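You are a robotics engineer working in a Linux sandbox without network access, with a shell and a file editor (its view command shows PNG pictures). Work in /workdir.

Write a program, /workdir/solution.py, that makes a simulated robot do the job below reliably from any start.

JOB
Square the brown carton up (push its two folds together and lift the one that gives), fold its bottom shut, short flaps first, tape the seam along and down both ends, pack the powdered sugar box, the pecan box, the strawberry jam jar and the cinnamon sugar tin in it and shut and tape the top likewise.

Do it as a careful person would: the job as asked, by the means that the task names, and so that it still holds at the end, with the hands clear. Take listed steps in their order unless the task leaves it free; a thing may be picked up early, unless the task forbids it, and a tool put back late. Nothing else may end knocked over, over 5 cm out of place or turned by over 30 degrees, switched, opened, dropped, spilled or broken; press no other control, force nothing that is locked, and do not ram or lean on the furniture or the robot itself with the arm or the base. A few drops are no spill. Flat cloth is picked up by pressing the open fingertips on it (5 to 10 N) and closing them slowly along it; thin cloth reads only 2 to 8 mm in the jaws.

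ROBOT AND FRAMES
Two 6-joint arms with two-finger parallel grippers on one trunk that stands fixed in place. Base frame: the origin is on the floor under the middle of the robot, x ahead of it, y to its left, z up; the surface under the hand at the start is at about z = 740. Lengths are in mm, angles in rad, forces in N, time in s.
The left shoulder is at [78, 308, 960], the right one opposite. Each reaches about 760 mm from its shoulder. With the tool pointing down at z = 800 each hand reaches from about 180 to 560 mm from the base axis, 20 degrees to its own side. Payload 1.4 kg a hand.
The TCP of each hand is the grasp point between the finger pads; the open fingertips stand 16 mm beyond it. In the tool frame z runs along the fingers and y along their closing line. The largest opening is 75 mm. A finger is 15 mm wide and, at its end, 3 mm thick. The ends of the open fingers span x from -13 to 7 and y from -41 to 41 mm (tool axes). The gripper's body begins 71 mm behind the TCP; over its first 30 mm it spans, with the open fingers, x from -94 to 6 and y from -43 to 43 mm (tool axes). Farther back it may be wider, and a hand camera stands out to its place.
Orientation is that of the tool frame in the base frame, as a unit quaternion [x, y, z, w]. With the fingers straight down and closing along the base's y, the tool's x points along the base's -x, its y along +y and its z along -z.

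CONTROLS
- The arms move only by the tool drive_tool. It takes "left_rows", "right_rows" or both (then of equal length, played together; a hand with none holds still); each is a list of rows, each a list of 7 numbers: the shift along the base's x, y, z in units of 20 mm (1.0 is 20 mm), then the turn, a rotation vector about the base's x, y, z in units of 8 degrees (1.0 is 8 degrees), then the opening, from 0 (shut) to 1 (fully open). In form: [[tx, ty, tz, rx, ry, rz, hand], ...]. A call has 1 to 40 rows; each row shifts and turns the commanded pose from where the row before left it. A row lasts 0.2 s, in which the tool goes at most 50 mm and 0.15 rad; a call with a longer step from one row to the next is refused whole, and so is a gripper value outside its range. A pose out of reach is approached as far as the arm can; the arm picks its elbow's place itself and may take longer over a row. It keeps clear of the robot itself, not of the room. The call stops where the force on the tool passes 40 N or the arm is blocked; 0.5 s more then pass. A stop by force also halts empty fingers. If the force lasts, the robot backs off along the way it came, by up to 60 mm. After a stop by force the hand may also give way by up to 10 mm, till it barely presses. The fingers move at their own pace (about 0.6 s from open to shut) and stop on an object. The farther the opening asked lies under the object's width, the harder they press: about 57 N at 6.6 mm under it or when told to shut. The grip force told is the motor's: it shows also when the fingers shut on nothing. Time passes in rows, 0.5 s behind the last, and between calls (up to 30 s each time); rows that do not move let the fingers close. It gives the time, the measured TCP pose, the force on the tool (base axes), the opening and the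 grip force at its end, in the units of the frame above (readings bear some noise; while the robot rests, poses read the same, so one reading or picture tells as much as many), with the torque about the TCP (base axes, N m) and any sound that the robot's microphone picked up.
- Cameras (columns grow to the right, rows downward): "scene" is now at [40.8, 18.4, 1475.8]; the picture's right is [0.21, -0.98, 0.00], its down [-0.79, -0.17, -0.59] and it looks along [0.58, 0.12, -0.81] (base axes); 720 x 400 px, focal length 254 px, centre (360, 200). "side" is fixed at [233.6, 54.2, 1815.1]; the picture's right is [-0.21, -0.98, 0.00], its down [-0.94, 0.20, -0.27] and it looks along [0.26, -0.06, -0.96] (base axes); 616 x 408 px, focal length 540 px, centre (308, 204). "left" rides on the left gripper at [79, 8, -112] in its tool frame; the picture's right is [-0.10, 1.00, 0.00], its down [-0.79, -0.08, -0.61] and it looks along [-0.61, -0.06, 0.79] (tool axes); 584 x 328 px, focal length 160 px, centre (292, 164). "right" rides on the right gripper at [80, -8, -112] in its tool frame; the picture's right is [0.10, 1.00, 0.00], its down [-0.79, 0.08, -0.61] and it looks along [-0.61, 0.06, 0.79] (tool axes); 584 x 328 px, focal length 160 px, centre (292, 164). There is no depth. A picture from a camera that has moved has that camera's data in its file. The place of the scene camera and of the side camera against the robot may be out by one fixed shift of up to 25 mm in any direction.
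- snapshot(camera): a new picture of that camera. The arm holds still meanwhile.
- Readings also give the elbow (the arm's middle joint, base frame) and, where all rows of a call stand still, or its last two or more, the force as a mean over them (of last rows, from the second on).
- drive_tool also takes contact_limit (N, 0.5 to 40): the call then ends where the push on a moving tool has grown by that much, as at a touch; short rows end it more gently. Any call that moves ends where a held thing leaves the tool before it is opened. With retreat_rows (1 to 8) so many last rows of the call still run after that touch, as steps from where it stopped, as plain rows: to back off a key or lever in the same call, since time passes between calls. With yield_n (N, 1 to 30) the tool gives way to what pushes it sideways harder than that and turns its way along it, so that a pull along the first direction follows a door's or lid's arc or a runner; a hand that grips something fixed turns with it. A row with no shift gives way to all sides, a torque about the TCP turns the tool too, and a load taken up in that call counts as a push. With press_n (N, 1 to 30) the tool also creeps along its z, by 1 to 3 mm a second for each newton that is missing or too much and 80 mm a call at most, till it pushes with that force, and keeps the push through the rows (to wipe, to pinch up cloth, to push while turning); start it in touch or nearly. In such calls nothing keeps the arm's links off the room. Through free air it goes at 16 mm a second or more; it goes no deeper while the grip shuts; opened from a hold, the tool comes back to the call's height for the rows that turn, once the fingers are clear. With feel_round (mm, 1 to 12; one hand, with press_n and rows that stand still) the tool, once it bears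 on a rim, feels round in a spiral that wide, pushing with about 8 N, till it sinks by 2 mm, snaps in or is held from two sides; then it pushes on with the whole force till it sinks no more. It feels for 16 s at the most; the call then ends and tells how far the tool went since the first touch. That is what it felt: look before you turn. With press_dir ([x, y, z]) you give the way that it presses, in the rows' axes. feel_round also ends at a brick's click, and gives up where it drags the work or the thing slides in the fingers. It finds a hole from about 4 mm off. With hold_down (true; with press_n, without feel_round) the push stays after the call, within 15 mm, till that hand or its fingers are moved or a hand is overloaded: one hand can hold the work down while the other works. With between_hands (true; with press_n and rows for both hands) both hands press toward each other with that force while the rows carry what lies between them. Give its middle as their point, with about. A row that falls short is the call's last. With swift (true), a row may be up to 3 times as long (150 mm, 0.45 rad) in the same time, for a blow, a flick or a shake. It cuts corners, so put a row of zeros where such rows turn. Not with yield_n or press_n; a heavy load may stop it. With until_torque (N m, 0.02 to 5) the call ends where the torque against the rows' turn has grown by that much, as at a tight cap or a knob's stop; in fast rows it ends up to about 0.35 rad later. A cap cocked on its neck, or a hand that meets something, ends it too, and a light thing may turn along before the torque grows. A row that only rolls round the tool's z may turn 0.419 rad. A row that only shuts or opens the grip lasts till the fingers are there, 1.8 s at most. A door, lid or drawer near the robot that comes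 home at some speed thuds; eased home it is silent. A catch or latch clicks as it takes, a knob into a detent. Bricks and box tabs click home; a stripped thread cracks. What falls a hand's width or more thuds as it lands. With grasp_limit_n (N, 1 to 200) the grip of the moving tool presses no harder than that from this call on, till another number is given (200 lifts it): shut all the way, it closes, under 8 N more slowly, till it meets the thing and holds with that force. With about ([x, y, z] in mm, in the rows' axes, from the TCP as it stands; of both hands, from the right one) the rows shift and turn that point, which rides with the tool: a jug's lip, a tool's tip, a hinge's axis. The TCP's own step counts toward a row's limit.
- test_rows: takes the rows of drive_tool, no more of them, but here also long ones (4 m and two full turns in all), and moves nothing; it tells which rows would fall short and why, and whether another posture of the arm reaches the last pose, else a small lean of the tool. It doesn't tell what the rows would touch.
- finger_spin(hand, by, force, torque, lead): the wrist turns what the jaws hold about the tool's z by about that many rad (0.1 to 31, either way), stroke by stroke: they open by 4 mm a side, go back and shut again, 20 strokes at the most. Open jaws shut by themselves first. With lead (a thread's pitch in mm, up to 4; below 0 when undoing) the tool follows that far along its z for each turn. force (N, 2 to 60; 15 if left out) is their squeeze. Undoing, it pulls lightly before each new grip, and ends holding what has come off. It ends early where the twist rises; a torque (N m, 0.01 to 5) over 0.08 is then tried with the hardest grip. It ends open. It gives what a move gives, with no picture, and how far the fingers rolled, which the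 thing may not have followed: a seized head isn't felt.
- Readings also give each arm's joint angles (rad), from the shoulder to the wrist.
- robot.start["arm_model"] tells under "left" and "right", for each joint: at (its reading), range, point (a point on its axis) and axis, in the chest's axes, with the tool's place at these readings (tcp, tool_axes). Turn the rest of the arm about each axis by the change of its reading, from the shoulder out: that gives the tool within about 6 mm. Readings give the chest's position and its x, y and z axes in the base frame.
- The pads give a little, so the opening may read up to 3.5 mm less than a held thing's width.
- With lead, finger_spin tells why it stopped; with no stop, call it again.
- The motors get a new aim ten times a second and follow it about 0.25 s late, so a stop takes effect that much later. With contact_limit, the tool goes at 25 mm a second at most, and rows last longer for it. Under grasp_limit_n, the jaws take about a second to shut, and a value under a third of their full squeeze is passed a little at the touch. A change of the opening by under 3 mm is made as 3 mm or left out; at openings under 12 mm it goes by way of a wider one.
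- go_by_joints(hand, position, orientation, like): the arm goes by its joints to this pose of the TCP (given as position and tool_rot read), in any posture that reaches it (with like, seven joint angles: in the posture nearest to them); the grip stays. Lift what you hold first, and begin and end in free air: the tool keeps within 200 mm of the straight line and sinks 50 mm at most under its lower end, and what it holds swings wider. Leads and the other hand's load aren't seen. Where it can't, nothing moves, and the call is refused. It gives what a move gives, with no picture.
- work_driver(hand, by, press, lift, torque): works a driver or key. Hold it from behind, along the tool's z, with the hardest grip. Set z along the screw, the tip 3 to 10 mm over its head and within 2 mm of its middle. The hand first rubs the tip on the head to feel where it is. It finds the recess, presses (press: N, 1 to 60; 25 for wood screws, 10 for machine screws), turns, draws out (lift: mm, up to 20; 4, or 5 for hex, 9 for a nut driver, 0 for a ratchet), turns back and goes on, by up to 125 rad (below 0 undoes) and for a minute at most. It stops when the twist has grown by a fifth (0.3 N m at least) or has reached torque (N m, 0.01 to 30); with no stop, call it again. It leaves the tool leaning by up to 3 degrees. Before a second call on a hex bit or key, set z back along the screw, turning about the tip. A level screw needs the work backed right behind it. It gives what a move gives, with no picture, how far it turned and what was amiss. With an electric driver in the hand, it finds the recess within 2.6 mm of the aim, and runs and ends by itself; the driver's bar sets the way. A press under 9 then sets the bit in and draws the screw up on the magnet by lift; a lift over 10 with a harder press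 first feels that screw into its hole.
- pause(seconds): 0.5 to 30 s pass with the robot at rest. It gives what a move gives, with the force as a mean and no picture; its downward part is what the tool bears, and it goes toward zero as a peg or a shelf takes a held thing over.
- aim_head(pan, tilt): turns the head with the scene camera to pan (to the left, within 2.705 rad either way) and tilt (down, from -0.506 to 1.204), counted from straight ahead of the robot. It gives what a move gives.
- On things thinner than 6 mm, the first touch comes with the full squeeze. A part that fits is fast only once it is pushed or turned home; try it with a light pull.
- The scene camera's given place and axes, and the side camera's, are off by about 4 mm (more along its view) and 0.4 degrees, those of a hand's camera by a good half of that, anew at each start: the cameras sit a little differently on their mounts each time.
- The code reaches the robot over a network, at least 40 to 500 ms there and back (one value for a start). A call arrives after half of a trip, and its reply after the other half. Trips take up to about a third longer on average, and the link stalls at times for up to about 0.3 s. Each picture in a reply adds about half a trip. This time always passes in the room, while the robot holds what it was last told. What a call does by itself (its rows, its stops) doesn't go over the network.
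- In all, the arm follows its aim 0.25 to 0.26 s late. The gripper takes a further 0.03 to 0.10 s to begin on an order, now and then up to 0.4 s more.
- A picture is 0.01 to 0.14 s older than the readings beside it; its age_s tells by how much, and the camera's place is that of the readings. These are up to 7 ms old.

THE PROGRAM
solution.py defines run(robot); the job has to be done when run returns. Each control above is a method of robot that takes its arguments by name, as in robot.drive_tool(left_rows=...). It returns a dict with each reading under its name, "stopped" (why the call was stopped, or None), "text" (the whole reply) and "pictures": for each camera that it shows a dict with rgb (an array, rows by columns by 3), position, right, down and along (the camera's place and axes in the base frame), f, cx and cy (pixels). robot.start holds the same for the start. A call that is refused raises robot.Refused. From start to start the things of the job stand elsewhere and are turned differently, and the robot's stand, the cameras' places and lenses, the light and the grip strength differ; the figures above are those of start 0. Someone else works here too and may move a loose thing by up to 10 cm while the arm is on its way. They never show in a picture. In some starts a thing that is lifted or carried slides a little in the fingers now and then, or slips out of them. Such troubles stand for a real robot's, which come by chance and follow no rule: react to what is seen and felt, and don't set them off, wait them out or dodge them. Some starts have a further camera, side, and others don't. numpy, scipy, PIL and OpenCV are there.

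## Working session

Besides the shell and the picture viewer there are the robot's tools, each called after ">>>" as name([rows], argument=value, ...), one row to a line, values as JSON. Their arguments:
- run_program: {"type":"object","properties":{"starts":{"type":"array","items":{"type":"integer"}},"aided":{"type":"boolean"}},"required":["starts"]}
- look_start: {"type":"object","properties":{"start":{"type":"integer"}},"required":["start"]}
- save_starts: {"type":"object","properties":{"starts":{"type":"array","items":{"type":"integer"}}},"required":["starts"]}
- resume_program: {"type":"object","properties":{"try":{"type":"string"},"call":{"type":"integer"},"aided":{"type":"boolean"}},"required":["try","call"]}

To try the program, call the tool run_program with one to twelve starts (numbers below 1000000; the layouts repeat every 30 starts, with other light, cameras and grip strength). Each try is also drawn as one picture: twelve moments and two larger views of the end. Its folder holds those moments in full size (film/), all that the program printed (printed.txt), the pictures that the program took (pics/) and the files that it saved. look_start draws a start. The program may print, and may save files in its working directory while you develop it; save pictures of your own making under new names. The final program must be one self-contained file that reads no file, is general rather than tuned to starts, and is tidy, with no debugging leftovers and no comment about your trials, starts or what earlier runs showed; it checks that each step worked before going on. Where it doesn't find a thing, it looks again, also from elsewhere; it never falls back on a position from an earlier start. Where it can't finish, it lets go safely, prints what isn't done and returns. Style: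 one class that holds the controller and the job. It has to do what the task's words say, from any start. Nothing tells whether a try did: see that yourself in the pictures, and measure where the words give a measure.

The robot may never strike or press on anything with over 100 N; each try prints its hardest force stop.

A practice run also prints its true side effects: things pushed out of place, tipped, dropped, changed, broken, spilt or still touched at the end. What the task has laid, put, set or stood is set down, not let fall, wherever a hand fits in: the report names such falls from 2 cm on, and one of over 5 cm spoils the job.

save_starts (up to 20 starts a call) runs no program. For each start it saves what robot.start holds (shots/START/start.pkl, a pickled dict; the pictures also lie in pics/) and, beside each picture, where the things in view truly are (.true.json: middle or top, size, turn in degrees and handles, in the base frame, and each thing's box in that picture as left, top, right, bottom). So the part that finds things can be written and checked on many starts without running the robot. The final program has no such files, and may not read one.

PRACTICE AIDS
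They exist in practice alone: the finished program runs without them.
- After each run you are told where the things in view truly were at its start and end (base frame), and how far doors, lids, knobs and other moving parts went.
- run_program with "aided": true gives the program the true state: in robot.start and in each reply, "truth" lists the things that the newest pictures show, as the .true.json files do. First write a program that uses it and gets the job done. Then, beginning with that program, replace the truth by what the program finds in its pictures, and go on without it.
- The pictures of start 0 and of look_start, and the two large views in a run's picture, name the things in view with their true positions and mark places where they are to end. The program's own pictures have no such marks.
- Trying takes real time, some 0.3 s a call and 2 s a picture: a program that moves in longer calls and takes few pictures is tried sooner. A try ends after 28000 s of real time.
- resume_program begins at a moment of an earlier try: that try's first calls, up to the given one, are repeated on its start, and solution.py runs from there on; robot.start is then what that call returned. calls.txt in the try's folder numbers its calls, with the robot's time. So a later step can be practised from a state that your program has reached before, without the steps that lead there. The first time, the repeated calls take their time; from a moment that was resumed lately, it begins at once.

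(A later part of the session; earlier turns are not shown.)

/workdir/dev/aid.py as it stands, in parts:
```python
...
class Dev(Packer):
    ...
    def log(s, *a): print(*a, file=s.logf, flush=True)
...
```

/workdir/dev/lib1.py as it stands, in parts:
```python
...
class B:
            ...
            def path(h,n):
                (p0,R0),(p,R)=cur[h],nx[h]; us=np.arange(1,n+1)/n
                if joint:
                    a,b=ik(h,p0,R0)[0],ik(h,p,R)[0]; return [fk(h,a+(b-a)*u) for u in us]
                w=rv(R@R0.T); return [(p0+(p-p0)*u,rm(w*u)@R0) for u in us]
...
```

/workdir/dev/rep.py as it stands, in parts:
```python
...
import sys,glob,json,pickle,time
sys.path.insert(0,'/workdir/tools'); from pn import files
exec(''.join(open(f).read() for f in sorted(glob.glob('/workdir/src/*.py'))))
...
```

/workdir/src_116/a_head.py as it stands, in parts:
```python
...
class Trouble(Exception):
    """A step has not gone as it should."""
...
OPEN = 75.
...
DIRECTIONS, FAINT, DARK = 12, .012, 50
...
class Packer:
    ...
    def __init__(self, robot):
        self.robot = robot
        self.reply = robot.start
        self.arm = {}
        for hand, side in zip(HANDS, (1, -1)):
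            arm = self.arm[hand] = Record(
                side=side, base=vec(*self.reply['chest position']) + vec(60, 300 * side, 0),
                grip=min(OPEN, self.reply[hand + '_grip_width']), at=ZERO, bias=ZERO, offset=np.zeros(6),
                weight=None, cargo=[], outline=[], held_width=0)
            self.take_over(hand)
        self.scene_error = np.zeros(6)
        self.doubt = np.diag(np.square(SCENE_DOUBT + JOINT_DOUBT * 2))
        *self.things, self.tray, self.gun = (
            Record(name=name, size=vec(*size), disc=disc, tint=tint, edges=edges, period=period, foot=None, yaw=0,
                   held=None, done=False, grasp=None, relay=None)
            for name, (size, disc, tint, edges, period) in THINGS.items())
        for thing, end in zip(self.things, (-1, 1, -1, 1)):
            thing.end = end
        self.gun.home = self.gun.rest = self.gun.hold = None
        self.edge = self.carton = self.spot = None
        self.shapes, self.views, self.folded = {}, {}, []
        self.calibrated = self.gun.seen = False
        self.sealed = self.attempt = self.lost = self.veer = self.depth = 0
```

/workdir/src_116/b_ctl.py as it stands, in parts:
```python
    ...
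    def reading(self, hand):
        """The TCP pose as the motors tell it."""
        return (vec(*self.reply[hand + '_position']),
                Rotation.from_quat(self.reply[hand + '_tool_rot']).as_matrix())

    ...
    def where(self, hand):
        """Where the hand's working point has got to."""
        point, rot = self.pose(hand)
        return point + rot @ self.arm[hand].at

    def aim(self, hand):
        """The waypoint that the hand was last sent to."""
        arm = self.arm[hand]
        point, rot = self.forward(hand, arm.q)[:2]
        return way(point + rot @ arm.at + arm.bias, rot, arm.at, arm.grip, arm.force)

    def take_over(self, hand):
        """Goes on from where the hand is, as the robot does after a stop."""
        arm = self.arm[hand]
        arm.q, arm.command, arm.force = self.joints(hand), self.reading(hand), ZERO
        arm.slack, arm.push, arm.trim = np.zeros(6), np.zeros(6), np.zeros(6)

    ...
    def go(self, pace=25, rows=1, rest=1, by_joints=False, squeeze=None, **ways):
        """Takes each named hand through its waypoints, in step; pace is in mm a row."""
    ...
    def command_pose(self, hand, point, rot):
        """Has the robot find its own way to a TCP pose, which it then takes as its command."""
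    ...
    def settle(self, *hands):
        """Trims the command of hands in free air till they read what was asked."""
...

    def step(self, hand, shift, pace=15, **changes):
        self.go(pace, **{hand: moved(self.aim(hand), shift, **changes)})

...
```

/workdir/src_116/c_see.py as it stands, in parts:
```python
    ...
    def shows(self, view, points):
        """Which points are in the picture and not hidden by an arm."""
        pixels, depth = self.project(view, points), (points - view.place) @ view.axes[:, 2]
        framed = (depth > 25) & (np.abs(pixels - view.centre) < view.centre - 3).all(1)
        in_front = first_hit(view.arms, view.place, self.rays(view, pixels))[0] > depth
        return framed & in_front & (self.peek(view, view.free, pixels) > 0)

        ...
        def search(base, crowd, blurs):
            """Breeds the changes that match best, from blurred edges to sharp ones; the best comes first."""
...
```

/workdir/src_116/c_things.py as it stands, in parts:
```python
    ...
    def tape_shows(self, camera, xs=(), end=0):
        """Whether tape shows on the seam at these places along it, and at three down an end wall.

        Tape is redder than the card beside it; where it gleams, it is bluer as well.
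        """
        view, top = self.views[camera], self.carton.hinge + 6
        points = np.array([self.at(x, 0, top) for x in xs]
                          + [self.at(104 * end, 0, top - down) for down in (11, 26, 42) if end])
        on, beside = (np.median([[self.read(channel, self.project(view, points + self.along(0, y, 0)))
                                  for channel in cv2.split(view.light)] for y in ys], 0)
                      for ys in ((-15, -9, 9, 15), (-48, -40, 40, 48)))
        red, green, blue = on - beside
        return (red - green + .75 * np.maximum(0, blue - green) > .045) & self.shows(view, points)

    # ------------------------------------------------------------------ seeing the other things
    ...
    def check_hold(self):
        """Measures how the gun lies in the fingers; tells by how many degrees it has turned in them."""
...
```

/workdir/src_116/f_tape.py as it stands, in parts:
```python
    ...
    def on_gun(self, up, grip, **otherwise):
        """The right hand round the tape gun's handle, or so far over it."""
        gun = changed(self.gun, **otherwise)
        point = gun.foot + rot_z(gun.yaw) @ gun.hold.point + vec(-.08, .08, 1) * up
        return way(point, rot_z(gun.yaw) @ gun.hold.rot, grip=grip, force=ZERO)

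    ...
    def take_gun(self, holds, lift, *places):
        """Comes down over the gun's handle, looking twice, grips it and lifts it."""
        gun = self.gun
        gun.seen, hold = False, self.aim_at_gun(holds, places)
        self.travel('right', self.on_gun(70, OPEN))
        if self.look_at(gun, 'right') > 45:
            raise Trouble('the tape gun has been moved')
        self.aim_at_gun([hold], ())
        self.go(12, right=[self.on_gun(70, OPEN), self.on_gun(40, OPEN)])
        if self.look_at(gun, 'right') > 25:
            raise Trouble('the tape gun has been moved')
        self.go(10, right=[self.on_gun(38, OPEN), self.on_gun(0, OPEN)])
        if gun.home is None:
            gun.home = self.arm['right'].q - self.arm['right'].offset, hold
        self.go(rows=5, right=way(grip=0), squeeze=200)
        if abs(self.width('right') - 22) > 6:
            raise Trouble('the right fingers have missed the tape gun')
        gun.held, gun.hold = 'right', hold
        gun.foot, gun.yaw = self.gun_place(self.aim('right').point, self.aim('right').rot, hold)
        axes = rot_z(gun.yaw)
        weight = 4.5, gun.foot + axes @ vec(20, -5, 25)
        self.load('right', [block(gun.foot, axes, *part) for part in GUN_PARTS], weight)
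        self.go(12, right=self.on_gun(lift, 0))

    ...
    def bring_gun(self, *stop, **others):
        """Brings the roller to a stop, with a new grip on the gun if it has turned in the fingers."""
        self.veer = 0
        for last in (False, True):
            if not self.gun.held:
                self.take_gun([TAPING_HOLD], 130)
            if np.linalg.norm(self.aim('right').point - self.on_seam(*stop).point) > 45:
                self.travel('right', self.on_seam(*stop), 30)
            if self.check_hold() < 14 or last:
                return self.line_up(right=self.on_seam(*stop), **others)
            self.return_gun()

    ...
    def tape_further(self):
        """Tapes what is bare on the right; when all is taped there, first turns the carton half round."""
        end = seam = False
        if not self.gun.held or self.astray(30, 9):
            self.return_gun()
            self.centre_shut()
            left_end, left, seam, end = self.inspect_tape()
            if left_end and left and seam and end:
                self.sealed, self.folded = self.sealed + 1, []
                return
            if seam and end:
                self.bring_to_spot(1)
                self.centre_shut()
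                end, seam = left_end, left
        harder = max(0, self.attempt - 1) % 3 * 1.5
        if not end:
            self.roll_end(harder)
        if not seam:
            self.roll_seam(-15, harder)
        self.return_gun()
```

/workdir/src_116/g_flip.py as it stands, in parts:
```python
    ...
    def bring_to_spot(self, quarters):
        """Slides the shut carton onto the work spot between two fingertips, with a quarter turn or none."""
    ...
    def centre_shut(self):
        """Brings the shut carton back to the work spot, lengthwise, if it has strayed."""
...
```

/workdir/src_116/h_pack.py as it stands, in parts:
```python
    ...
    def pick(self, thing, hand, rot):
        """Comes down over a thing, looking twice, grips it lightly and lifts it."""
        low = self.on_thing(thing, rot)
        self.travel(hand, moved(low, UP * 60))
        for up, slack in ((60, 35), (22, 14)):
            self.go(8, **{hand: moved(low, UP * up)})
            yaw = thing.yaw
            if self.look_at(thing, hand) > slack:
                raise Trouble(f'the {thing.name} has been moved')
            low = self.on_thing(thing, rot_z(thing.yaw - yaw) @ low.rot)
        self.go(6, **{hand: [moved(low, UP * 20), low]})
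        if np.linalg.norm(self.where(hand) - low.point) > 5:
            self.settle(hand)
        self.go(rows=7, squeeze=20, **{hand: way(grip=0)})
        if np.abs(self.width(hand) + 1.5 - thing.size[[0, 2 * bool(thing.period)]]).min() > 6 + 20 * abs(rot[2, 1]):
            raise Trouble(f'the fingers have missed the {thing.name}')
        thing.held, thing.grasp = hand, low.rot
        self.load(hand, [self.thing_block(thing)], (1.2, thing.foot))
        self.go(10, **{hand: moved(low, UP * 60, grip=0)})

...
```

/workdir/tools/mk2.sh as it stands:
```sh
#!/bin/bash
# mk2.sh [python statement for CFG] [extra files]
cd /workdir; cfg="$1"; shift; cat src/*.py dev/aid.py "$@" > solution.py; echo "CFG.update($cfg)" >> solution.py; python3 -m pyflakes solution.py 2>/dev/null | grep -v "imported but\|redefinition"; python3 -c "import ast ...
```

```bash
cd /workdir && cat > dev/z1.py <<'E'
import re,glob,sys,numpy as np
rows=[]
for f in sorted(glob.glob('runs/109_start*/log.txt')+glob.glob('runs/116_start*/log.txt')+glob.glob('runs/10[0-8]_start*/log.txt')):
    ez=None;hold=None;cur=None
    for l in open(f):
        m=re.search(r'take_gun:1[34] .*? e\(([^)]*)\)',l)
        if m:
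            cur=dict(f=f[5:-8],n=l.split()[0],e=eval(m[1]),hold=[],d=[],R=[]); rows.append(cur)
        m=re.search(r'hold \(([^)]*)\) \(([^)]*)\)',l)
        if m and cur: cur['hold'].append(eval(m[1])+eval(m[2]))
        m=re.search(r'roll_(seam|end):\d+ .*?r\(([^)]*)\).* R\(([^)]*)\)',l)
        if m and cur and ('roll_seam:6' in l or 'roll_seam:9' in l or 'roll_end:7' in l):
            cur['d'].append(eval(m[3])[1]-eval(m[2])[1]); cur['R'].append(eval(m[3])[1])
rows=[r for r in rows if r['d'] and r['hold']]
print(len(rows))
A=np.array([[r['e'][2],r['hold'][0][2],r['hold'][0][4],r['hold'][0][0],np.mean(r['d']),np.mean(r['R'])] for r in rows])
print(A.mean(0).round(1),A.std(0).round(1)); print(np.corrcoef(A.T).round(2))
for r,a in sorted(zip(rows,A.tolist()),key=lambda x:x[1][5])[:14]+sorted(zip(rows,A.tolist()),key=lambda x:x[1][5])[-6:]: print(r['f'],r['n'],r['e'],r['hold'][0],np.round(a[4:],1))
print('pitch',np.unique(A[:,2],return_counts=True)); print('ez',np.unique(A[:,0],return_counts=True))
E
python3 dev/z1.py
```

```text
180
[ 3.4  0.2 -2.3 -0.3  0.2 -1.7] [4.3 1.8 2.  2.4 3.2 5.1]
[[ 1.    0.81 -0.71  0.43  0.01 -0.01]
 [ 0.81  1.   -0.8   0.56 -0.16 -0.11]
 [-0.71 -0.8   1.   -0.45  0.29  0.32]
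 [ 0.43  0.56 -0.45  1.   -0.06 -0.1 ]
 [ 0.01 -0.16  0.29 -0.06  1.    0.8 ]
 [-0.01 -0.11  0.32 -0.1   0.8   1.  ]]
106_start40 #627 (2, -3, -1) (-2, -3, -2, 1, -1, -2) [ -7. -20.]
116_start143 #821 (7, 4, 19) (2, 0, 6, 0, -9, -1) [-11.  -18.1]
106_start40 #469 (2, 1, 3) (1, -4, -1, 1, -3, -2) [ -3. -17.]
106_start40 #524 (3, -3, 1) (-2, -3, -1, 1, -2, -2) [ -5. -17.]
106_start40 #560 (0, -1, -1) (-3, -4, -3, 1, -2, -2) [ -4. -17.]
116_start143 #925 (12, 0, 24) (5, 0, 7, 1, -10, -1) [ -9. -17.]
106_start40 #595 (4, -2, 1) (-1, -3, -1, 1, -2, -2) [ -4. -12.]
106_start40 #241 (3, -2, 0) (-2, -3, -1, 1, -2, -2) [ -2.5 -10. ]
106_start42 #977 (10, 0, 19) (5, -1, 7, 1, -9, -1) [-8.5 -9. ]
106_start42 #1074 (2, 1, 12) (2, -1, 4, 0, -7, -1) [-1.3 -7.3]
106_start42 #401 (3, 0, 2) (-1, -1, 0, 1, -2, -1) [-3.5 -7. ]
106_start87 #351 (-1, -2, -2) (-4, -1, -4, 0, 0, -1) [-3. -7.]
103_start76 #293 (1, -1, 4) (-2, 0, 1, 0, -3, 0) [-2.  -6.5]
106_start40 #171 (3, -1, -1) (-2, -3, -1, 1, -1, -2) [-0.8 -6.5]
109_start102 #817 (2, 5, 8) (1, -2, 1, 0, -2, -1) [-0.4  6.2]
109_start102 #1090 (1, 5, 3) (-3, -1, -1, 0, 0, -1) [-1.7  7. ]
109_start102 #1006 (6, -1, -1) (-4, -1, -2, 0, 1, -1) [2. 8.]
109_start102 #1155 (2, 3, 4) (-2, -1, 0, 0, -2, -1) [2. 8.]
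109_start102 #1418 (3, 2, 1) (-1, -2, 0, 0, 0, -1) [1. 9.]
116_start143 #968 (10, 8, 22) (0, 0, 0, 0, 0, 0) [29. 33.]
pitch (array([-10.,  -9.,  -8.,  -7.,  -6.,  -5.,  -4.,  -3.,  -2.,  -1.,   0.,
         1.]), array([ 1,  3,  2,  3,  6,  8, 14, 24, 50, 45, 20,  4]))
ez (array([-3., -2., -1.,  0.,  1.,  2.,  3.,  4.,  5.,  6.,  7.,  8.,  9.,
       10., 11., 12., 15., 17., 19., 22., 24.]), array([ 1,  5, 10, 21, 25, 29, 31, 14, 11,  7,  6,  5,  1,  3,  1,  3,  1,
        2,  2,  1,  1]))
```

```bash
cd /workdir && python3 - <<'E'
import sys; sys.path.insert(0,'/workdir/tools'); from sub import sub
sub('src/c_things.py',
 ("Tape is redder than the card beside it; where it gleams, it is bluer as well.\n",
  "Tape is redder than the card beside it; where it gleams, it is bluer as well, or its red is overexposed.\n"),
 ("        return (red - green + .75 * np.maximum(0, blue - green) > .045) & self.shows(view, points)\n",
  "        glares = (on[0] > math.log(251 + DARK)) & (red > .03)\n"
  "        return (glares | (red - green + .75 * np.maximum(0, blue - green) > .045)) & self.shows(view, points)\n"))
sub('src/f_tape.py',
 ("""        self.go(10, right=[self.on_gun(38, OPEN), self.on_gun(0, OPEN)])
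""","""        self.go(10, right=[self.on_gun(38, OPEN), self.on_gun(0, OPEN)])
        self.arrive('right')
"""),
 ("self.check_hold() < 14 or last","self.check_hold() < 9 or last"),
 ('''        """Tapes what is bare on the right; when all is taped there, first turns the carton half round."""
''','''        """Tapes what is bare on the right; when all is taped there, first turns the carton half round.

        The right half shows best; the left one is taken as taped once it has twice been turned away so.
        """
'''),
 ("""            if left_end and left and seam and end:
                self.sealed, self.folded = self.sealed + 1, []
""","""            if seam and end and (left_end and left or self.half_turns > 1):
                self.sealed, self.folded, self.half_turns = self.sealed + 1, [], 0
"""),
 ("""                self.bring_to_spot(1)
                self.centre_shut()
""","""                self.bring_to_spot(1)
                self.half_turns += 1
                self.centre_shut()
"""))
sub('src/h_pack.py',
 ("""        if np.linalg.norm(self.where(hand) - low.point) > 5:
            self.settle(hand)
""","""        self.arrive(hand)
"""))
sub('src/b_ctl.py',
 ("""    def step(self, hand, shift""",'''    def arrive(self, hand):
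        """Settles a hand that has come to rest well off its waypoint."""
        if np.linalg.norm(self.where(hand) - self.aim(hand).point) > 5:
            self.settle(hand)

    def step(self, hand, shift'''),
 ("""                    self.take_over(hand)
                raise Trouble(stop""","""                    self.take_over(hand)
                    self.command_pose(hand, *self.reading(hand))
                raise Trouble(stop"""))
sub('src/a_head.py',("self.sealed = self.attempt = self.lost","self.sealed = self.half_turns = self.attempt = self.lost"))
E
grep -n "bring_to_spot" src/*.py; sed -n '/    def bring_to_spot/,/^    def [a-ac-z]/p' src/*.py | head -60; cp -r src src_117; tools/mk2.sh "bad=12"
```

```text
src/f_tape.py:205:                self.bring_to_spot(1)
src/g_flip.py:27:    def bring_to_spot(self, quarters):
src/g_flip.py:57:            self.bring_to_spot(int(abs(self.carton.yaw - self.spot.yaw) > 45))
src/g_flip.py:80:                self.bring_to_spot(0)
    def bring_to_spot(self, quarters):
        """Slides the shut carton onto the work spot between two fingertips, with a quarter turn or none."""
        carton, spot = self.carton, self.spot
        facing = spot.yaw - 90 * quarters + wrap(carton.yaw - spot.yaw, 90)
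        span = 104 if abs(wrap(facing - carton.yaw, 180)) < 45 else 74, np.clip(spot.yaw - facing, 0, 42)
        self.line_up(**self.on_walls(carton.foot, facing, span, 26))
        carton = self.carton
        facing += wrap(carton.yaw - facing, 90)
        self.between(5, self.on_walls(carton.foot, facing, span))
        self.go(rows=4, **self.on_walls(carton.foot, facing, span, squeeze=4))
        self.between(7, *(self.on_walls(carton.foot + (spot.foot - carton.foot) * u, facing + (spot.yaw - facing) * u,
                                        span, squeeze=4) for u in np.linspace(0, 1, 2 + 6 * quarters)[1:]))
        self.carton = changed(carton, foot=spot.foot, yaw=carton.yaw + spot.yaw - facing)
        foot, facing = spot.foot, spot.yaw
        for _ in range(2):
            self.look()
            shift, turn = spot.foot - self.carton.foot, wrap(spot.yaw - self.carton.yaw, 90)
            if 1 < np.linalg.norm(shift) / 14 + abs(turn) / 4 < 8:
                foot, facing = foot + shift, facing + 1.2 * turn
                self.between(4, self.on_walls(foot, facing, span, squeeze=4))
                self.carton = changed(self.carton, foot=spot.foot, yaw=self.carton.yaw + turn)
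        self.let_go(left=rot_z(spot.yaw) @ vec(-40, 0, 10), right=rot_z(spot.yaw) @ vec(35, -35, 50))
        self.look()

    def centre_shut(self):
```

>>> resume_program(try="116_start143", call=910, aided=true)

```text
start 143: the program ran to its end; ended at 1995 s after 101 calls; force stops 0; side effects: none; picture: runs/117_start143/film.png
truly, at the start (base frame, mm): brown carton middle [507.0, -243.0, 742.0], turned -109.0 degrees; powdered sugar box middle [483.0, -59.0, 762.0], turned 90.0 degrees; brown carton inside top [460.0, -227.0, 813.0], turned -109.0 degrees; pecan box middle [483.0, 37.0, 760.0], turned 90.0 degrees; strawberry jam jar middle [385.0, -59.0, 766.0], turned 90.0 degrees; cinnamon sugar tin middle [385.0, 37.0, 764.0], turned 90.0 degrees; brown carton front bottom flap middle [421.0, -214.0, 742.0], turned to 0.0 degrees (shut 90.0, open 0.0); brown carton back bottom flap middle [376.0, -347.0, 751.0], turned to 0.0 degrees (shut 90.0, open 0.0); brown carton left bottom flap middle [434.0, -187.0, 748.0], turned to 0.0 degrees (shut 90.0, open 0.0); yellow napkin middle [486.0, 499.0, 764.0], its own corners [[453.0, 529.0, 741.0], [474.0, 381.0, 745.0], [515.0, 525.0, 799.0], [494.0, 623.0, 729.0]], 22% lying open; brown carton back wall middle [463.0, -376.0, 751.0], turned to 178.0 degrees (shut 90.0, open 0.0); brown carton left wall middle [517.0, -215.0, 748.0], turned to 2.0 degrees (shut 90.0, open 0.0); toppings tray middle [435.0, -11.0, 746.0], turned 90.0 degrees; brown carton left top flap middle [600.0, -243.0, 748.0], turned to 0.0 degrees (shut 90.0, open 0.0); brown carton front top flap middle [594.0, -272.0, 742.0], turned to 0.0 degrees (shut 90.0, open 0.0); brown carton back top flap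 middle [549.0, -405.0, 751.0], turned to 0.0 degrees (shut 90.0, open 0.0)
truly, at the end (base frame, mm): brown carton middle [474.0, -232.0, 797.0], turned -59.0 degrees; powdered sugar box middle [403.0, -329.0, 765.0], turned 29.0 degrees; brown carton inside top [413.0, -269.0, 748.0], turned -59.0 degrees; pecan box middle [356.0, -250.0, 763.0], turned -148.0 degrees; strawberry jam jar middle [458.0, -287.0, 769.0], turned 95.0 degrees; cinnamon sugar tin middle [406.0, -221.0, 767.0], turned -97.0 degrees; brown carton back top flap middle [380.0, -284.0, 853.0], turned to 90.0 degrees (shut 90.0, open 0.0); brown carton right top flap middle [448.0, -323.0, 849.0], turned to 89.7 degrees (shut 90.0, open 0.0); brown carton back wall middle [349.0, -303.0, 797.0], turned to 87.9 degrees (shut 90.0, open 0.0); brown carton right wall middle [465.0, -354.0, 797.0], turned to 92.1 degrees (shut 90.0, open 0.0); brown carton front top flap middle [444.0, -251.0, 853.0], turned to 89.9 degrees (shut 90.0, open 0.0); brown carton left top flap middle [376.0, -212.0, 849.0], turned to 89.7 degrees (shut 90.0, open 0.0); yellow napkin middle [486.0, 499.0, 764.0], its own corners [[453.0, 529.0, 741.0], [474.0, 381.0, 745.0], [515.0, 525.0, 799.0], [494.0, 623.0, 729.0]], 22% lying open; brown carton back bottom flap middle [380.0, -284.0, 742.0], turned to 90.0 degrees (shut 90.0, open 0.0); brown carton left wall middle [359.0, -180.0, 797.0], turned to 92.1 degrees (shut 90.0, open 0.0); brown carton front bottom flap middle [444.0, -251.0, 742.0], turned to 90.0 degrees (shut 90.0, open 0.0)
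truly, parts that move: brown carton front bottom flap turns from 90 (shut) to 0 (open) degrees: 0 at the start, -1.6 to 90.4 on the way, 90 at the end; brown carton back bottom flap turns from 90 (shut) to 0 (open) degrees: 0 at the start, -1.9 to 90.4 on the way, 90 at the end; brown carton left bottom flap turns from 90 (shut) to 0 (open) degrees: 0 at the start, 0 to 154.4 on the way, 89.7 at the end; brown carton back wall turns from 90 (shut) to 0 (open) degrees: 178 at the start, 45 to 178 on the way, 87.9 at the end; brown carton left wall turns from 90 (shut) to 0 (open) degrees: 2 at the start, 2 to 135 on the way, 92.1 at the end; brown carton left top flap turns from 90 (shut) to 0 (open) degrees: 0 at the start, 0 to 146.9 on the way, 89.7 at the end; brown carton front top flap turns from 90 (shut) to 0 (open) degrees: 0 at the start, -1.7 to 90.3 on the way, 89.9 at the end; brown carton back top flap turns from 90 (shut) to 0 (open) degrees: 0 at the start, -0.6 to 90.3 on the way, 90 at the end
The carton is packed, and taped at both ends.
tato@910 tato@981 puta@985 end@1011 real 140s cpu 24 | c 412,-267,57 yaw -59 th 88
```

```bash
cd /workdir && python3 - <<'E'
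import sys; sys.path.insert(0,'/workdir/tools'); from sub import sub
sub('src/f_tape.py',("""                self.half_turns += 1
                self.centre_shut()
""","""                self.centre_shut()
                self.half_turns += 1
"""))
E
tools/lg.sh 117 143 900 1011 170 | grep -v "look s" | head -50
```

```text
#917 take_gun:8 r(392,-245,66) e(-9,-2,-3) F(0,0,1) w74 | c 412,-266,57 yaw -60 th 88 
  #921 look_at tape  r79/72 d(7,-8,5) (6,-9,0)
#922 take_gun:11 r(413,-245,47) e(9,-3,18) F(-1,1,-1) w74 
#926 take_gun:15 r(401,-245,25) e(-4,-3,-4) F(0,1,0) w22 | c 412,-266,57 yaw -60 th 88 
#927 take_gun:23 r(387,-247,50) e(-3,-1,6) F(-1,0,0) w22 R(468,-67,54) | c 412,-266,57 yaw -60 th 88 
  #929 hold (1,-1,-3) (0,1,-1)
#938 roll_end:4 l(-115,0,85) e(-4,0,-2) F(3,0,-2) w0 r(123,1,-12) e(1,1,6) F(0,0,-1) w22 R(114,-1,-4) | c 412,-266,57 yaw -60 th 88 
#940 roll_end:6 l(-113,0,79) e(-9,0,-8) F(5,0,-3) w0 r(126,1,-18) e(11,0,5) F(-1,1,-1) w22 R(116,0,-11) | c 412,-266,57 yaw -60 th 88 
#941 roll_end:7 l(-110,1,83) e(-6,1,-4) F(10,0,-3) w0 r(118,-2,-20) e(3,-3,3) F(-6,1,-1) w22 R(115,1,-12) | c 412,-266,57 yaw -60 th 88   >>heard: rip
#943 roll_end:10 r(120,0,-33) e(5,-2,1) F(-6,1,-2) w22 R(115,1,-32) | c 412,-267,57 yaw -59 th 88   >>heard: rip
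#945 roll_end:13 r(119,-1,-46) e(4,-4,4) F(-6,2,-2) w22 R(114,-1,-44) | c 412,-267,57 yaw -59 th 88   >>heard: rip
#946 roll_end:14 l(-119,-1,89) e(0,-1,2) F(3,0,-2) w0 r(131,2,-36) e(-4,0,6) F(0,0,0) w22 R(119,3,-34) | c 412,-267,57 yaw -59 th 88 
#947 roll_end:16 l(-164,-1,89) e(0,-1,2) F(3,0,-3) w0 r(120,1,69) e(-5,0,9) F(0,1,-1) w22 R(110,0,69) | c 412,-267,57 yaw -59 th 88   >>heard: snap
   tape scene {} .
  #949 hold (1,-2,-3) (0,1,-1)
#954 roll_seam:6 r(91,-6,7) e(-4,-9,-4) F(0,1,-6) w22 R(81,-3,10) | c 412,-267,57 yaw -59 th 88   >>heard: rip
#956 roll_seam:9 r(23,-3,8) e(-17,-10,-3) F(-1,1,-6) w22 R(13,-3,11) | c 412,-267,57 yaw -59 th 88   >>heard: rip, rip
#958 roll_seam:10 r(-34,-3,7) e(-19,-13,-4) F(0,2,-6) w22 R(-39,-3,11) | c 412,-267,57 yaw -59 th 88   >>heard: rip, rip
#959 roll_seam:11 r(122,4,66) e(-3,-2,6) F(0,0,0) w22 R(114,8,70) | c 412,-267,57 yaw -59 th 88   >>heard: snap
   tape scene {} #.
  #961 hold (1,-1,-2) (0,1,0)
#967 roll_seam:6 r(96,-5,4) e(-4,-9,-7) F(0,1,-6) w22 R(91,-3,10) | c 412,-267,57 yaw -59 th 88   >>heard: rip
#969 roll_seam:9 r(64,-3,7) e(-16,-9,-4) F(0,0,-5) w22 R(56,-2,10) | c 412,-267,57 yaw -59 th 88   >>heard: rip
#971 roll_seam:10 r(42,-1,7) e(-18,-9,-4) F(0,0,-5) w22 R(35,0,10) | c 412,-267,57 yaw -59 th 88   >>heard: rip
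#972 roll_seam:11 r(121,3,67) e(-4,-1,7) F(0,0,0) w22 R(113,8,70) | c 412,-267,57 yaw -59 th 88   >>heard: snap
   tape scene {} ##
#975 set_gun:5 r(393,-254,-75) e(0,-1,6) F(-1,0,0) w22 R(491,-83,-71) | c 412,-267,57 yaw -59 th 88 
#978 set_gun:7 r(401,-252,-80) e(6,1,11) F(-1,0,0) w22 R(497,-79,-75) | c 412,-267,57 yaw -59 th 88 
#979 set_gun:10 r(396,-255,28) e(2,-2,1) F(-1,0,3) w22 | c 412,-267,57 yaw -59 th 88 
#980 set_gun:11 r(392,-254,26) e(-3,-2,-1) F(-1,0,3) w75 | c 412,-267,57 yaw -59 th 88 
#981 set_gun:12 r(380,-257,145) e(-2,-2,9) F(0,0,2) w75 | c 412,-267,57 yaw -59 th 88 
== tape the top 1 (call 981)
   tape scene {} ############
   tape scene {'end': -1} ###
   tape right {'end': 1} ###
== put the tape gun back 0 (call 985)
  #990 look_at tape  r71/58 d(2,6,-12) (7,-6,0)
#991 take_gun:8 r(380,-272,73) e(-5,0,4) F(0,0,1) w75 | c 411,-267,57 yaw -58 th 88 
  #994 look_at tape  r62/63 d(2,-4,-5) (6,-6,0)
#995 take_gun:11 r(389,-273,36) e(0,-1,7) F(1,0,-1) w75 | c 412,-267,57 yaw -58 th 88 
#999 take_gun:15 r(391,-273,28) e(2,-1,-1) F(0,0,0) w22 | c 412,-267,57 yaw -58 th 88 
#1000 take_gun:23 r(392,-272,-37) e(7,1,19) F(1,0,-2) w22 R(493,-85,-36) | c 412,-267,57 yaw -58 th 88 
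#1001 set_gun:5 r(311,-156,-71) e(-1,-2,7) F(1,1,-3) w22 R(427,19,-71) | c 412,-267,57 yaw -59 th 88 
#1003 set_gun:7 r(313,-153,-83) e(0,1,5) F(0,0,0) w22 R(432,20,-84) | c 412,-267,57 yaw -59 th 88 
#1004 set_gun:10 r(313,-155,31) e(-1,-1,2) F(0,0,1) w22 | c 412,-267,57 yaw -59 th 88 
#1005 set_gun:11 r(309,-156,29) e(-4,-2,0) F(0,0,1) w74 | c 412,-267,57 yaw -59 th 88 
#1006 set_gun:12 r(299,-156,146) e(-3,1,7) F(0,0,1) w74 | c 412,-267,57 yaw -59 th 88 
  #1010 look_at tape  r71/45 d(2,-4,-7) (10,-8,0)
```

```bash
cd /workdir && for s in 144 147 148; do cat runs/116_start$s/printed.txt | cut -c1-700; done; tools/mk2.sh "bad=12,stop='turn the carton over'"
```

```text
Trouble with "fold the long top flaps": stopped in row 12 (right hand): the held thing left the tool
The carton is packed, and taped at both ends.
fith@0 meha@6 lata@22 sqca@43 stca@122 fosh@152 fosh@167 folo@182 tabo@273 tabo@316 tabo@413 tuca@417 path@439 path@476 path@501 path@528 path@549 path@574 path@595 fosh@622 fosh@662 folo@679! fica@743 fita@744 lata@746 folo@767 tato@810 tato@854 tato@963 puta@967 end@992 real 1242s cpu 106 | c 406,-263,57 yaw -58 th 88 
Trouble with "pack the things": the powdered sugar box is not where it was
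Trouble with "fold the long top flaps": stopped in row 7 (right hand): the held thing left the tool
The carton is packed, and taped at both ends.
fith@0 meha@6 lata@25 sqca@44 stca@113 fosh@129 fosh@145 folo@160 tabo@231 tabo@271 tabo@371 tuca@375 path@398 path@440! fica@449 path@450 path@472 path@499 path@519 path@544 path@568 path@593 path@614 fosh@645 fosh@660 folo@676! fica@740 fita@741 folo@743 tato@784 tato@828 tato@939 puta@961 end@981 real 1161s cpu 91 | c 423,-226,57 yaw -59 th 88 
Not done: tape the bottom; turn the carton over; pack the things; tape the top; put the tape gun back
fith@0 meha@6 lata@22 sqca@43 stca@94 fosh@127 fosh@143 folo@159 tabo@253 tabo@297 tabo@392 tabo@468 tabo@543 tabo@616 tabo@692 tabo@766 tabo@840 tabo@915 puta@991 end@1011 real 1176s cpu 99 | c 435,-221,126 yaw -60 th 92 
```

>>> resume_program(try="116_start148", call=392, aided=true)

```text
start 148: the program ran to its end; ended at 730 s after 4 calls; force stops 0; side effects: none; picture: runs/118_start148/film.png
truly, at the start (base frame, mm): brown carton middle [405.0, -300.0, 742.0], turned -83.0 degrees; powdered sugar box middle [491.0, -10.0, 762.0], turned 100.0 degrees; brown carton inside top [356.0, -307.0, 813.0], turned -83.0 degrees; pecan box middle [475.0, 85.0, 760.0], turned 100.0 degrees; strawberry jam jar middle [395.0, -27.0, 766.0], turned 100.0 degrees; cinnamon sugar tin middle [378.0, 68.0, 764.0], turned 100.0 degrees; brown carton front bottom flap middle [315.0, -312.0, 742.0], turned to 0.0 degrees (shut 90.0, open 0.0); brown carton left bottom flap middle [315.0, -282.0, 748.0], turned to 0.0 degrees (shut 90.0, open 0.0); brown carton back bottom flap middle [333.0, -451.0, 751.0], turned to 0.0 degrees (shut 90.0, open 0.0);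 brown carton left wall middle [401.0, -270.0, 748.0], turned to 2.0 degrees (shut 90.0, open 0.0); yellow napkin middle [436.0, 499.0, 764.0], its own corners [[403.0, 529.0, 741.0], [424.0, 381.0, 745.0], [465.0, 525.0, 799.0], [444.0, 623.0, 729.0]], 22% lying open; brown carton back wall middle [423.0, -439.0, 751.0], turned to 178.0 degrees (shut 90.0, open 0.0); brown carton left top flap middle [488.0, -259.0, 748.0], turned to 0.0 degrees (shut 90.0, open 0.0); brown carton front top flap middle [496.0, -288.0, 742.0], turned to 0.0 degrees (shut 90.0, open 0.0); brown carton back top flap middle [514.0, -427.0, 751.0], turned to 0.0 degrees (shut 90.0, open 0.0); red tape gun middle [470.0, -617.0, 769.0], turned 7.0 degrees
truly, at the end (base frame, mm): brown carton middle [518.0, -195.0, 866.0], turned 114.0 degrees; powdered sugar box middle [491.0, -10.0, 762.0], turned 100.0 degrees; brown carton inside top [452.0, -223.0, 916.0], turned 114.0 degrees; pecan box middle [475.0, 85.0, 760.0], turned 100.0 degrees; strawberry jam jar middle [395.0, -27.0, 766.0], turned 100.0 degrees; cinnamon sugar tin middle [378.0, 68.0, 764.0], turned 100.0 degrees; brown carton left wall middle [494.0, -320.0, 866.0], turned to 92.4 degrees (shut 90.0, open 0.0); brown carton left bottom flap middle [478.0, -288.0, 918.0], turned to 89.7 degrees (shut 90.0, open 0.0); brown carton left top flap middle [494.0, -320.0, 779.0], turned to 0.0 degrees (shut 90.0, open 0.0); brown carton front bottom flap middle [485.0, -209.0, 922.0], turned to 90.1 degrees (shut 90.0, open 0.0); carton leaflet middle [758.0, -269.0, 873.0], turned -102.0 degrees; brown carton back bottom flap middle [421.0, -243.0, 922.0], turned to 89.9 degrees (shut 90.0, open 0.0); brown carton back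 wall middle [388.0, -258.0, 866.0], turned to 87.6 degrees (shut 90.0, open 0.0); brown carton front top flap middle [518.0, -195.0, 775.0], turned to 0.1 degrees (shut 90.0, open 0.0); yellow napkin middle [436.0, 499.0, 764.0], its own corners [[403.0, 529.0, 741.0], [424.0, 381.0, 745.0], [465.0, 525.0, 799.0], [444.0, 623.0, 729.0]], 22% lying open; brown carton back top flap middle [389.0, -258.0, 775.0], turned to 0.5 degrees (shut 90.0, open 0.0)
truly, parts that move: brown carton front bottom flap turns from 90 (shut) to 0 (open) degrees: 0 at the start, -1.3 to 90.4 on the way, 90.1 at the end; brown carton left bottom flap turns from 90 (shut) to 0 (open) degrees: 0 at the start, 0 to 155.7 on the way, 89.7 at the end; brown carton back bottom flap turns from 90 (shut) to 0 (open) degrees: 0 at the start, -4.3 to 90.4 on the way, 89.9 at the end; brown carton left wall turns from 90 (shut) to 0 (open) degrees: 2 at the start, 2 to 135 on the way, 92.4 at the end; brown carton back wall turns from 90 (shut) to 0 (open) degrees: 178 at the start, 45 to 178 on the way, 87.6 at the end; brown carton left top flap turns from 90 (shut) to 0 (open) degrees: 0 at the start, 0 to 0 on the way, 0 at the end; brown carton front top flap turns from 90 (shut) to 0 (open) degrees: 0 at the start, -1.3 to 1.9 on the way, 0.1 at the end; brown carton back top flap turns from 90 (shut) to 0 (open) degrees: 0 at the start, -0.3 to 2.7 on the way, 0.5 at the end
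tabo@392 end@396 real 5s cpu 1 | c 453,-227,126 yaw -66 th 92
```

>>> resume_program(try="116_start147", call=676, aided=true)

```text
start 147: the program ran to its end; ended at 1881 s after 288 calls; force stops 0; side effects: none; picture: runs/119_start147/film.png
truly, at the start (base frame, mm): brown carton middle [523.0, -211.0, 742.0], turned -115.0 degrees; powdered sugar box middle [476.0, 185.0, 762.0], turned -114.0 degrees; brown carton inside top [478.0, -190.0, 813.0], turned -115.0 degrees; pecan box middle [437.0, 97.0, 760.0], turned -114.0 degrees; strawberry jam jar middle [565.0, 145.0, 766.0], turned -114.0 degrees; cinnamon sugar tin middle [526.0, 58.0, 764.0], turned -114.0 degrees; brown carton back bottom flap middle [380.0, -298.0, 751.0], turned to 0.0 degrees (shut 90.0, open 0.0); brown carton right bottom flap middle [371.0, -327.0, 744.0], turned to -0.0 degrees (shut 90.0, open 0.0); brown carton front bottom flap middle [440.0, -172.0, 742.0], turned to 0.0 degrees (shut 90.0, open 0.0); brown carton left bottom flap middle [457.0, -146.0, 748.0], turned to 0.0 degrees (shut 90.0, open 0.0); brown carton back wall middle [463.0, -337.0, 751.0], turned to 178.0 degrees (shut 90.0, open 0.0); brown carton left wall middle [536.0, -184.0, 748.0], turned to 2.0 degrees (shut 90.0, open 0.0); brown carton back top flap middle [545.0, -376.0, 751.0], turned to 0.0 degrees (shut 90.0, open 0.0); yellow napkin middle [536.0, 549.0, 764.0], its own corners [[503.0, 579.0, 741.0], [524.0, 431.0, 745.0], [565.0, 575.0, 799.0], [544.0, 673.0, 729.0]], 22% lying open; brown carton front top flap middle [605.0, -250.0, 742.0], turned to 0.0 degrees (shut 90.0, open 0.0); brown carton left top flap middle [615.0, -221.0, 748.0], turned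 to 0.0 degrees (shut 90.0, open 0.0)
truly, at the end (base frame, mm): brown carton middle [481.0, -187.0, 797.0], turned -55.0 degrees; powdered sugar box middle [417.0, -297.0, 765.0], turned -147.0 degrees; brown carton inside top [422.0, -228.0, 748.0], turned -55.0 degrees; pecan box middle [366.0, -208.0, 763.0], turned 36.0 degrees; strawberry jam jar middle [468.0, -242.0, 769.0], turned -112.0 degrees; cinnamon sugar tin middle [414.0, -181.0, 767.0], turned 64.0 degrees; brown carton back top flap middle [390.0, -245.0, 853.0], turned to 89.9 degrees (shut 90.0, open 0.0); brown carton right top flap middle [460.0, -280.0, 849.0], turned to 89.7 degrees (shut 90.0, open 0.0); brown carton back wall middle [361.0, -266.0, 797.0], turned to 88.3 degrees (shut 90.0, open 0.0); brown carton right wall middle [479.0, -310.0, 797.0], turned to 91.7 degrees (shut 90.0, open 0.0); brown carton front top flap middle [452.0, -208.0, 853.0], turned to 90.1 degrees (shut 90.0, open 0.0); brown carton left top flap middle [382.0, -173.0, 849.0], turned to 89.7 degrees (shut 90.0, open 0.0); brown carton back bottom flap middle [390.0, -245.0, 742.0], turned to 90.0 degrees (shut 90.0, open 0.0); yellow napkin middle [536.0, 549.0, 764.0], its own corners [[503.0, 579.0, 741.0], [524.0, 431.0, 745.0], [565.0, 575.0, 799.0], [544.0, 673.0, 729.0]], 22% lying open; red tape gun middle [549.0, -545.0, 769.0], turned 12.0 degrees; brown carton left wall middle [363.0, -143.0, 797.0], turned to 91.7 degrees (shut 90.0, open 0.0)
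truly, parts that move: brown carton back bottom flap turns from 90 (shut) to 0 (open) degrees: 0 at the start, -4.6 to 90.4 on the way, 90 at the end; brown carton right bottom flap turns from 90 (shut) to 0 (open) degrees: -0 at the start, -0 to 157 on the way, 89.7 at the end; brown carton front bottom flap turns from 90 (shut) to 0 (open) degrees: 0 at the start, -1.5 to 90.4 on the way, 90 at the end; brown carton left bottom flap turns from 90 (shut) to 0 (open) degrees: 0 at the start, 0 to 156.7 on the way, 89.7 at the end; brown carton back wall turns from 90 (shut) to 0 (open) degrees: 178 at the start, 45 to 178 on the way, 88.3 at the end; brown carton left wall turns from 90 (shut) to 0 (open) degrees: 2 at the start, 2 to 135 on the way, 91.7 at the end; brown carton back top flap turns from 90 (shut) to 0 (open) degrees: 0 at the start, -2.9 to 90.4 on the way, 89.9 at the end; brown carton front top flap turns from 90 (shut) to 0 (open) degrees: 0 at the start, -1.2 to 90.4 on the way, 90.1 at the end
Trouble with "fold the long top flaps": stopped in row 7 (right hand): the held thing left the tool
The carton is packed, and taped at both ends.
folo@676! fica@743 fita@744 folo@746 tato@787 tato@832 tato@932 puta@936 end@964 real 394s cpu 23 | c 421,-227,57 yaw -55 th 88
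```

```bash
cd /workdir && grep -n -A14 "TROUBLE" runs/119_start147/log.txt | cut -c1-200 | head -30; grep -n "go_by_joints" runs/119_start147/calls.txt | cut -c1-200; grep -h "take_gun:15" runs/119_start147/log.txt | cut -c1-90; tail -5 runs/118_start148/log.txt
```

```text
40:!! TROUBLE stopped in row 7 (right hand): the held thing left the tool
41-#740 let_go:withdraw r(384,-200,228) e(1,0,-3) F(-1,0,0) w0 | c 424,-218,57 yaw -59 th 88 bT=76 fT=77
42-#741 let_go:withdraw l(-126,3,203) e(-1,-2,3) F(0,0,0) w30 | c 424,-217,57 yaw -59 th 88 bT=53 fT=53 lT=88 rT=88
43-== find the carton again 0 (call 743)
44-  #744 look s63 err(6,3,0,-1) n=60/53 f=54/53
45-== find the tape gun 0 (call 744)
46-  #746 find r tape  True (7,-9,1)
47-== fold the long top flaps 1 (call 746)
48-  #751 look s64 r66 r(76,1,186)d(-1,2,0) err(6,3,0,-1) 
49-#752 press_both:8 r(77,-6,118) e(0,-6,8) F(0,2,-22) w44 | c 425,-216,57 yaw -58 th 88 bT=79 fT=90 lT=90 rT=90
50-#754 fold_longs:8 l(-62,3,136) e(-2,3,-1) F(-1,0,0) w30 | c 425,-216,57 yaw -58 th 88 bT=79
51-  #756 look s62 l64 l(-63,3,133)d(-2,0,-3) err(5,3,0,-1) f=90/79
52-#757 fold_longs:12 l(-54,4,125) e(6,4,10) F(1,0,-2) w30 | c 425,-216,57 yaw -58 th 88 bT=79
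53-#758 fold_longs:13 l(-63,5,111) e(-3,5,-4) F(-1,-1,-6) w30 r(75,-3,123) e(-2,-3,13) F(0,2,-3) w44 | c 425,-216,57 yaw -58 th 88 
54-#759 fold_longs:14 r(123,1,171) e(-2,1,1) F(0,-2,2) w44 | c 425,-216,57 yaw -58 th 88 
263:263 517.0 s go_by_joints
738:738 1463.5 s go_by_joints
739:739 1464.4 s go_by_joints
#736 take_gun:15 r(395,-166,30) e(1,0,1) F(-1,-1,1) w22 | c 424,-217,57 yaw -59 th 88 
#769 take_gun:15 r(397,-186,27) e(1,-3,-2) F(0,1,-1) w22 | c 425,-216,57 yaw -58 th 88 
#891 take_gun:15 r(392,-176,27) e(3,-1,-2) F(1,1,-2) w22 | c 422,-224,57 yaw -58 th 88 
#951 take_gun:15 r(379,-195,32) e(4,0,3) F(0,0,-1) w22 | c 421,-226,57 yaw -55 th 88 
== tape the bottom 0 (call 392)
  #396 look s60 r78 r(204,59,158)d(3,3,-3) err(0,-4,0,-1) 
   tape scene {} ############
   tape scene {'end': -1} ###
   tape right {'end': 1} ###
```

```bash
cd /workdir && rm -rf src_120 && cp -r src src_120 && cat src/*.py > solution.py && python3 -c "import solution; print(solution.run)" && awk 'length>120' solution.py | wc -l && head -30 solution.py
```

```text
<function run at 0x7f4da1a55440>
0
"""Squares a flat carton, folds and tapes its bottom, packs four things, and shuts and tapes its top.

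Lengths are in mm, angles in degrees and forces in N, all in the robot's base frame. In the
carton's own frame X runs along its length to the right, Y away from the robot and z up.
"""
import math
import re
from functools import reduce
from itertools import product
from types import SimpleNamespace as Record

import cv2
import numpy as np
from scipy.linalg import block_diag
from scipy.ndimage import map_coordinates
from scipy.spatial.transform import Rotation


class Trouble(Exception):
    """A step has not gone as it should."""


def vec(*parts):
    return np.array(parts, float)


def unit(v):
    return np.asarray(v, float) / np.linalg.norm(v)
```

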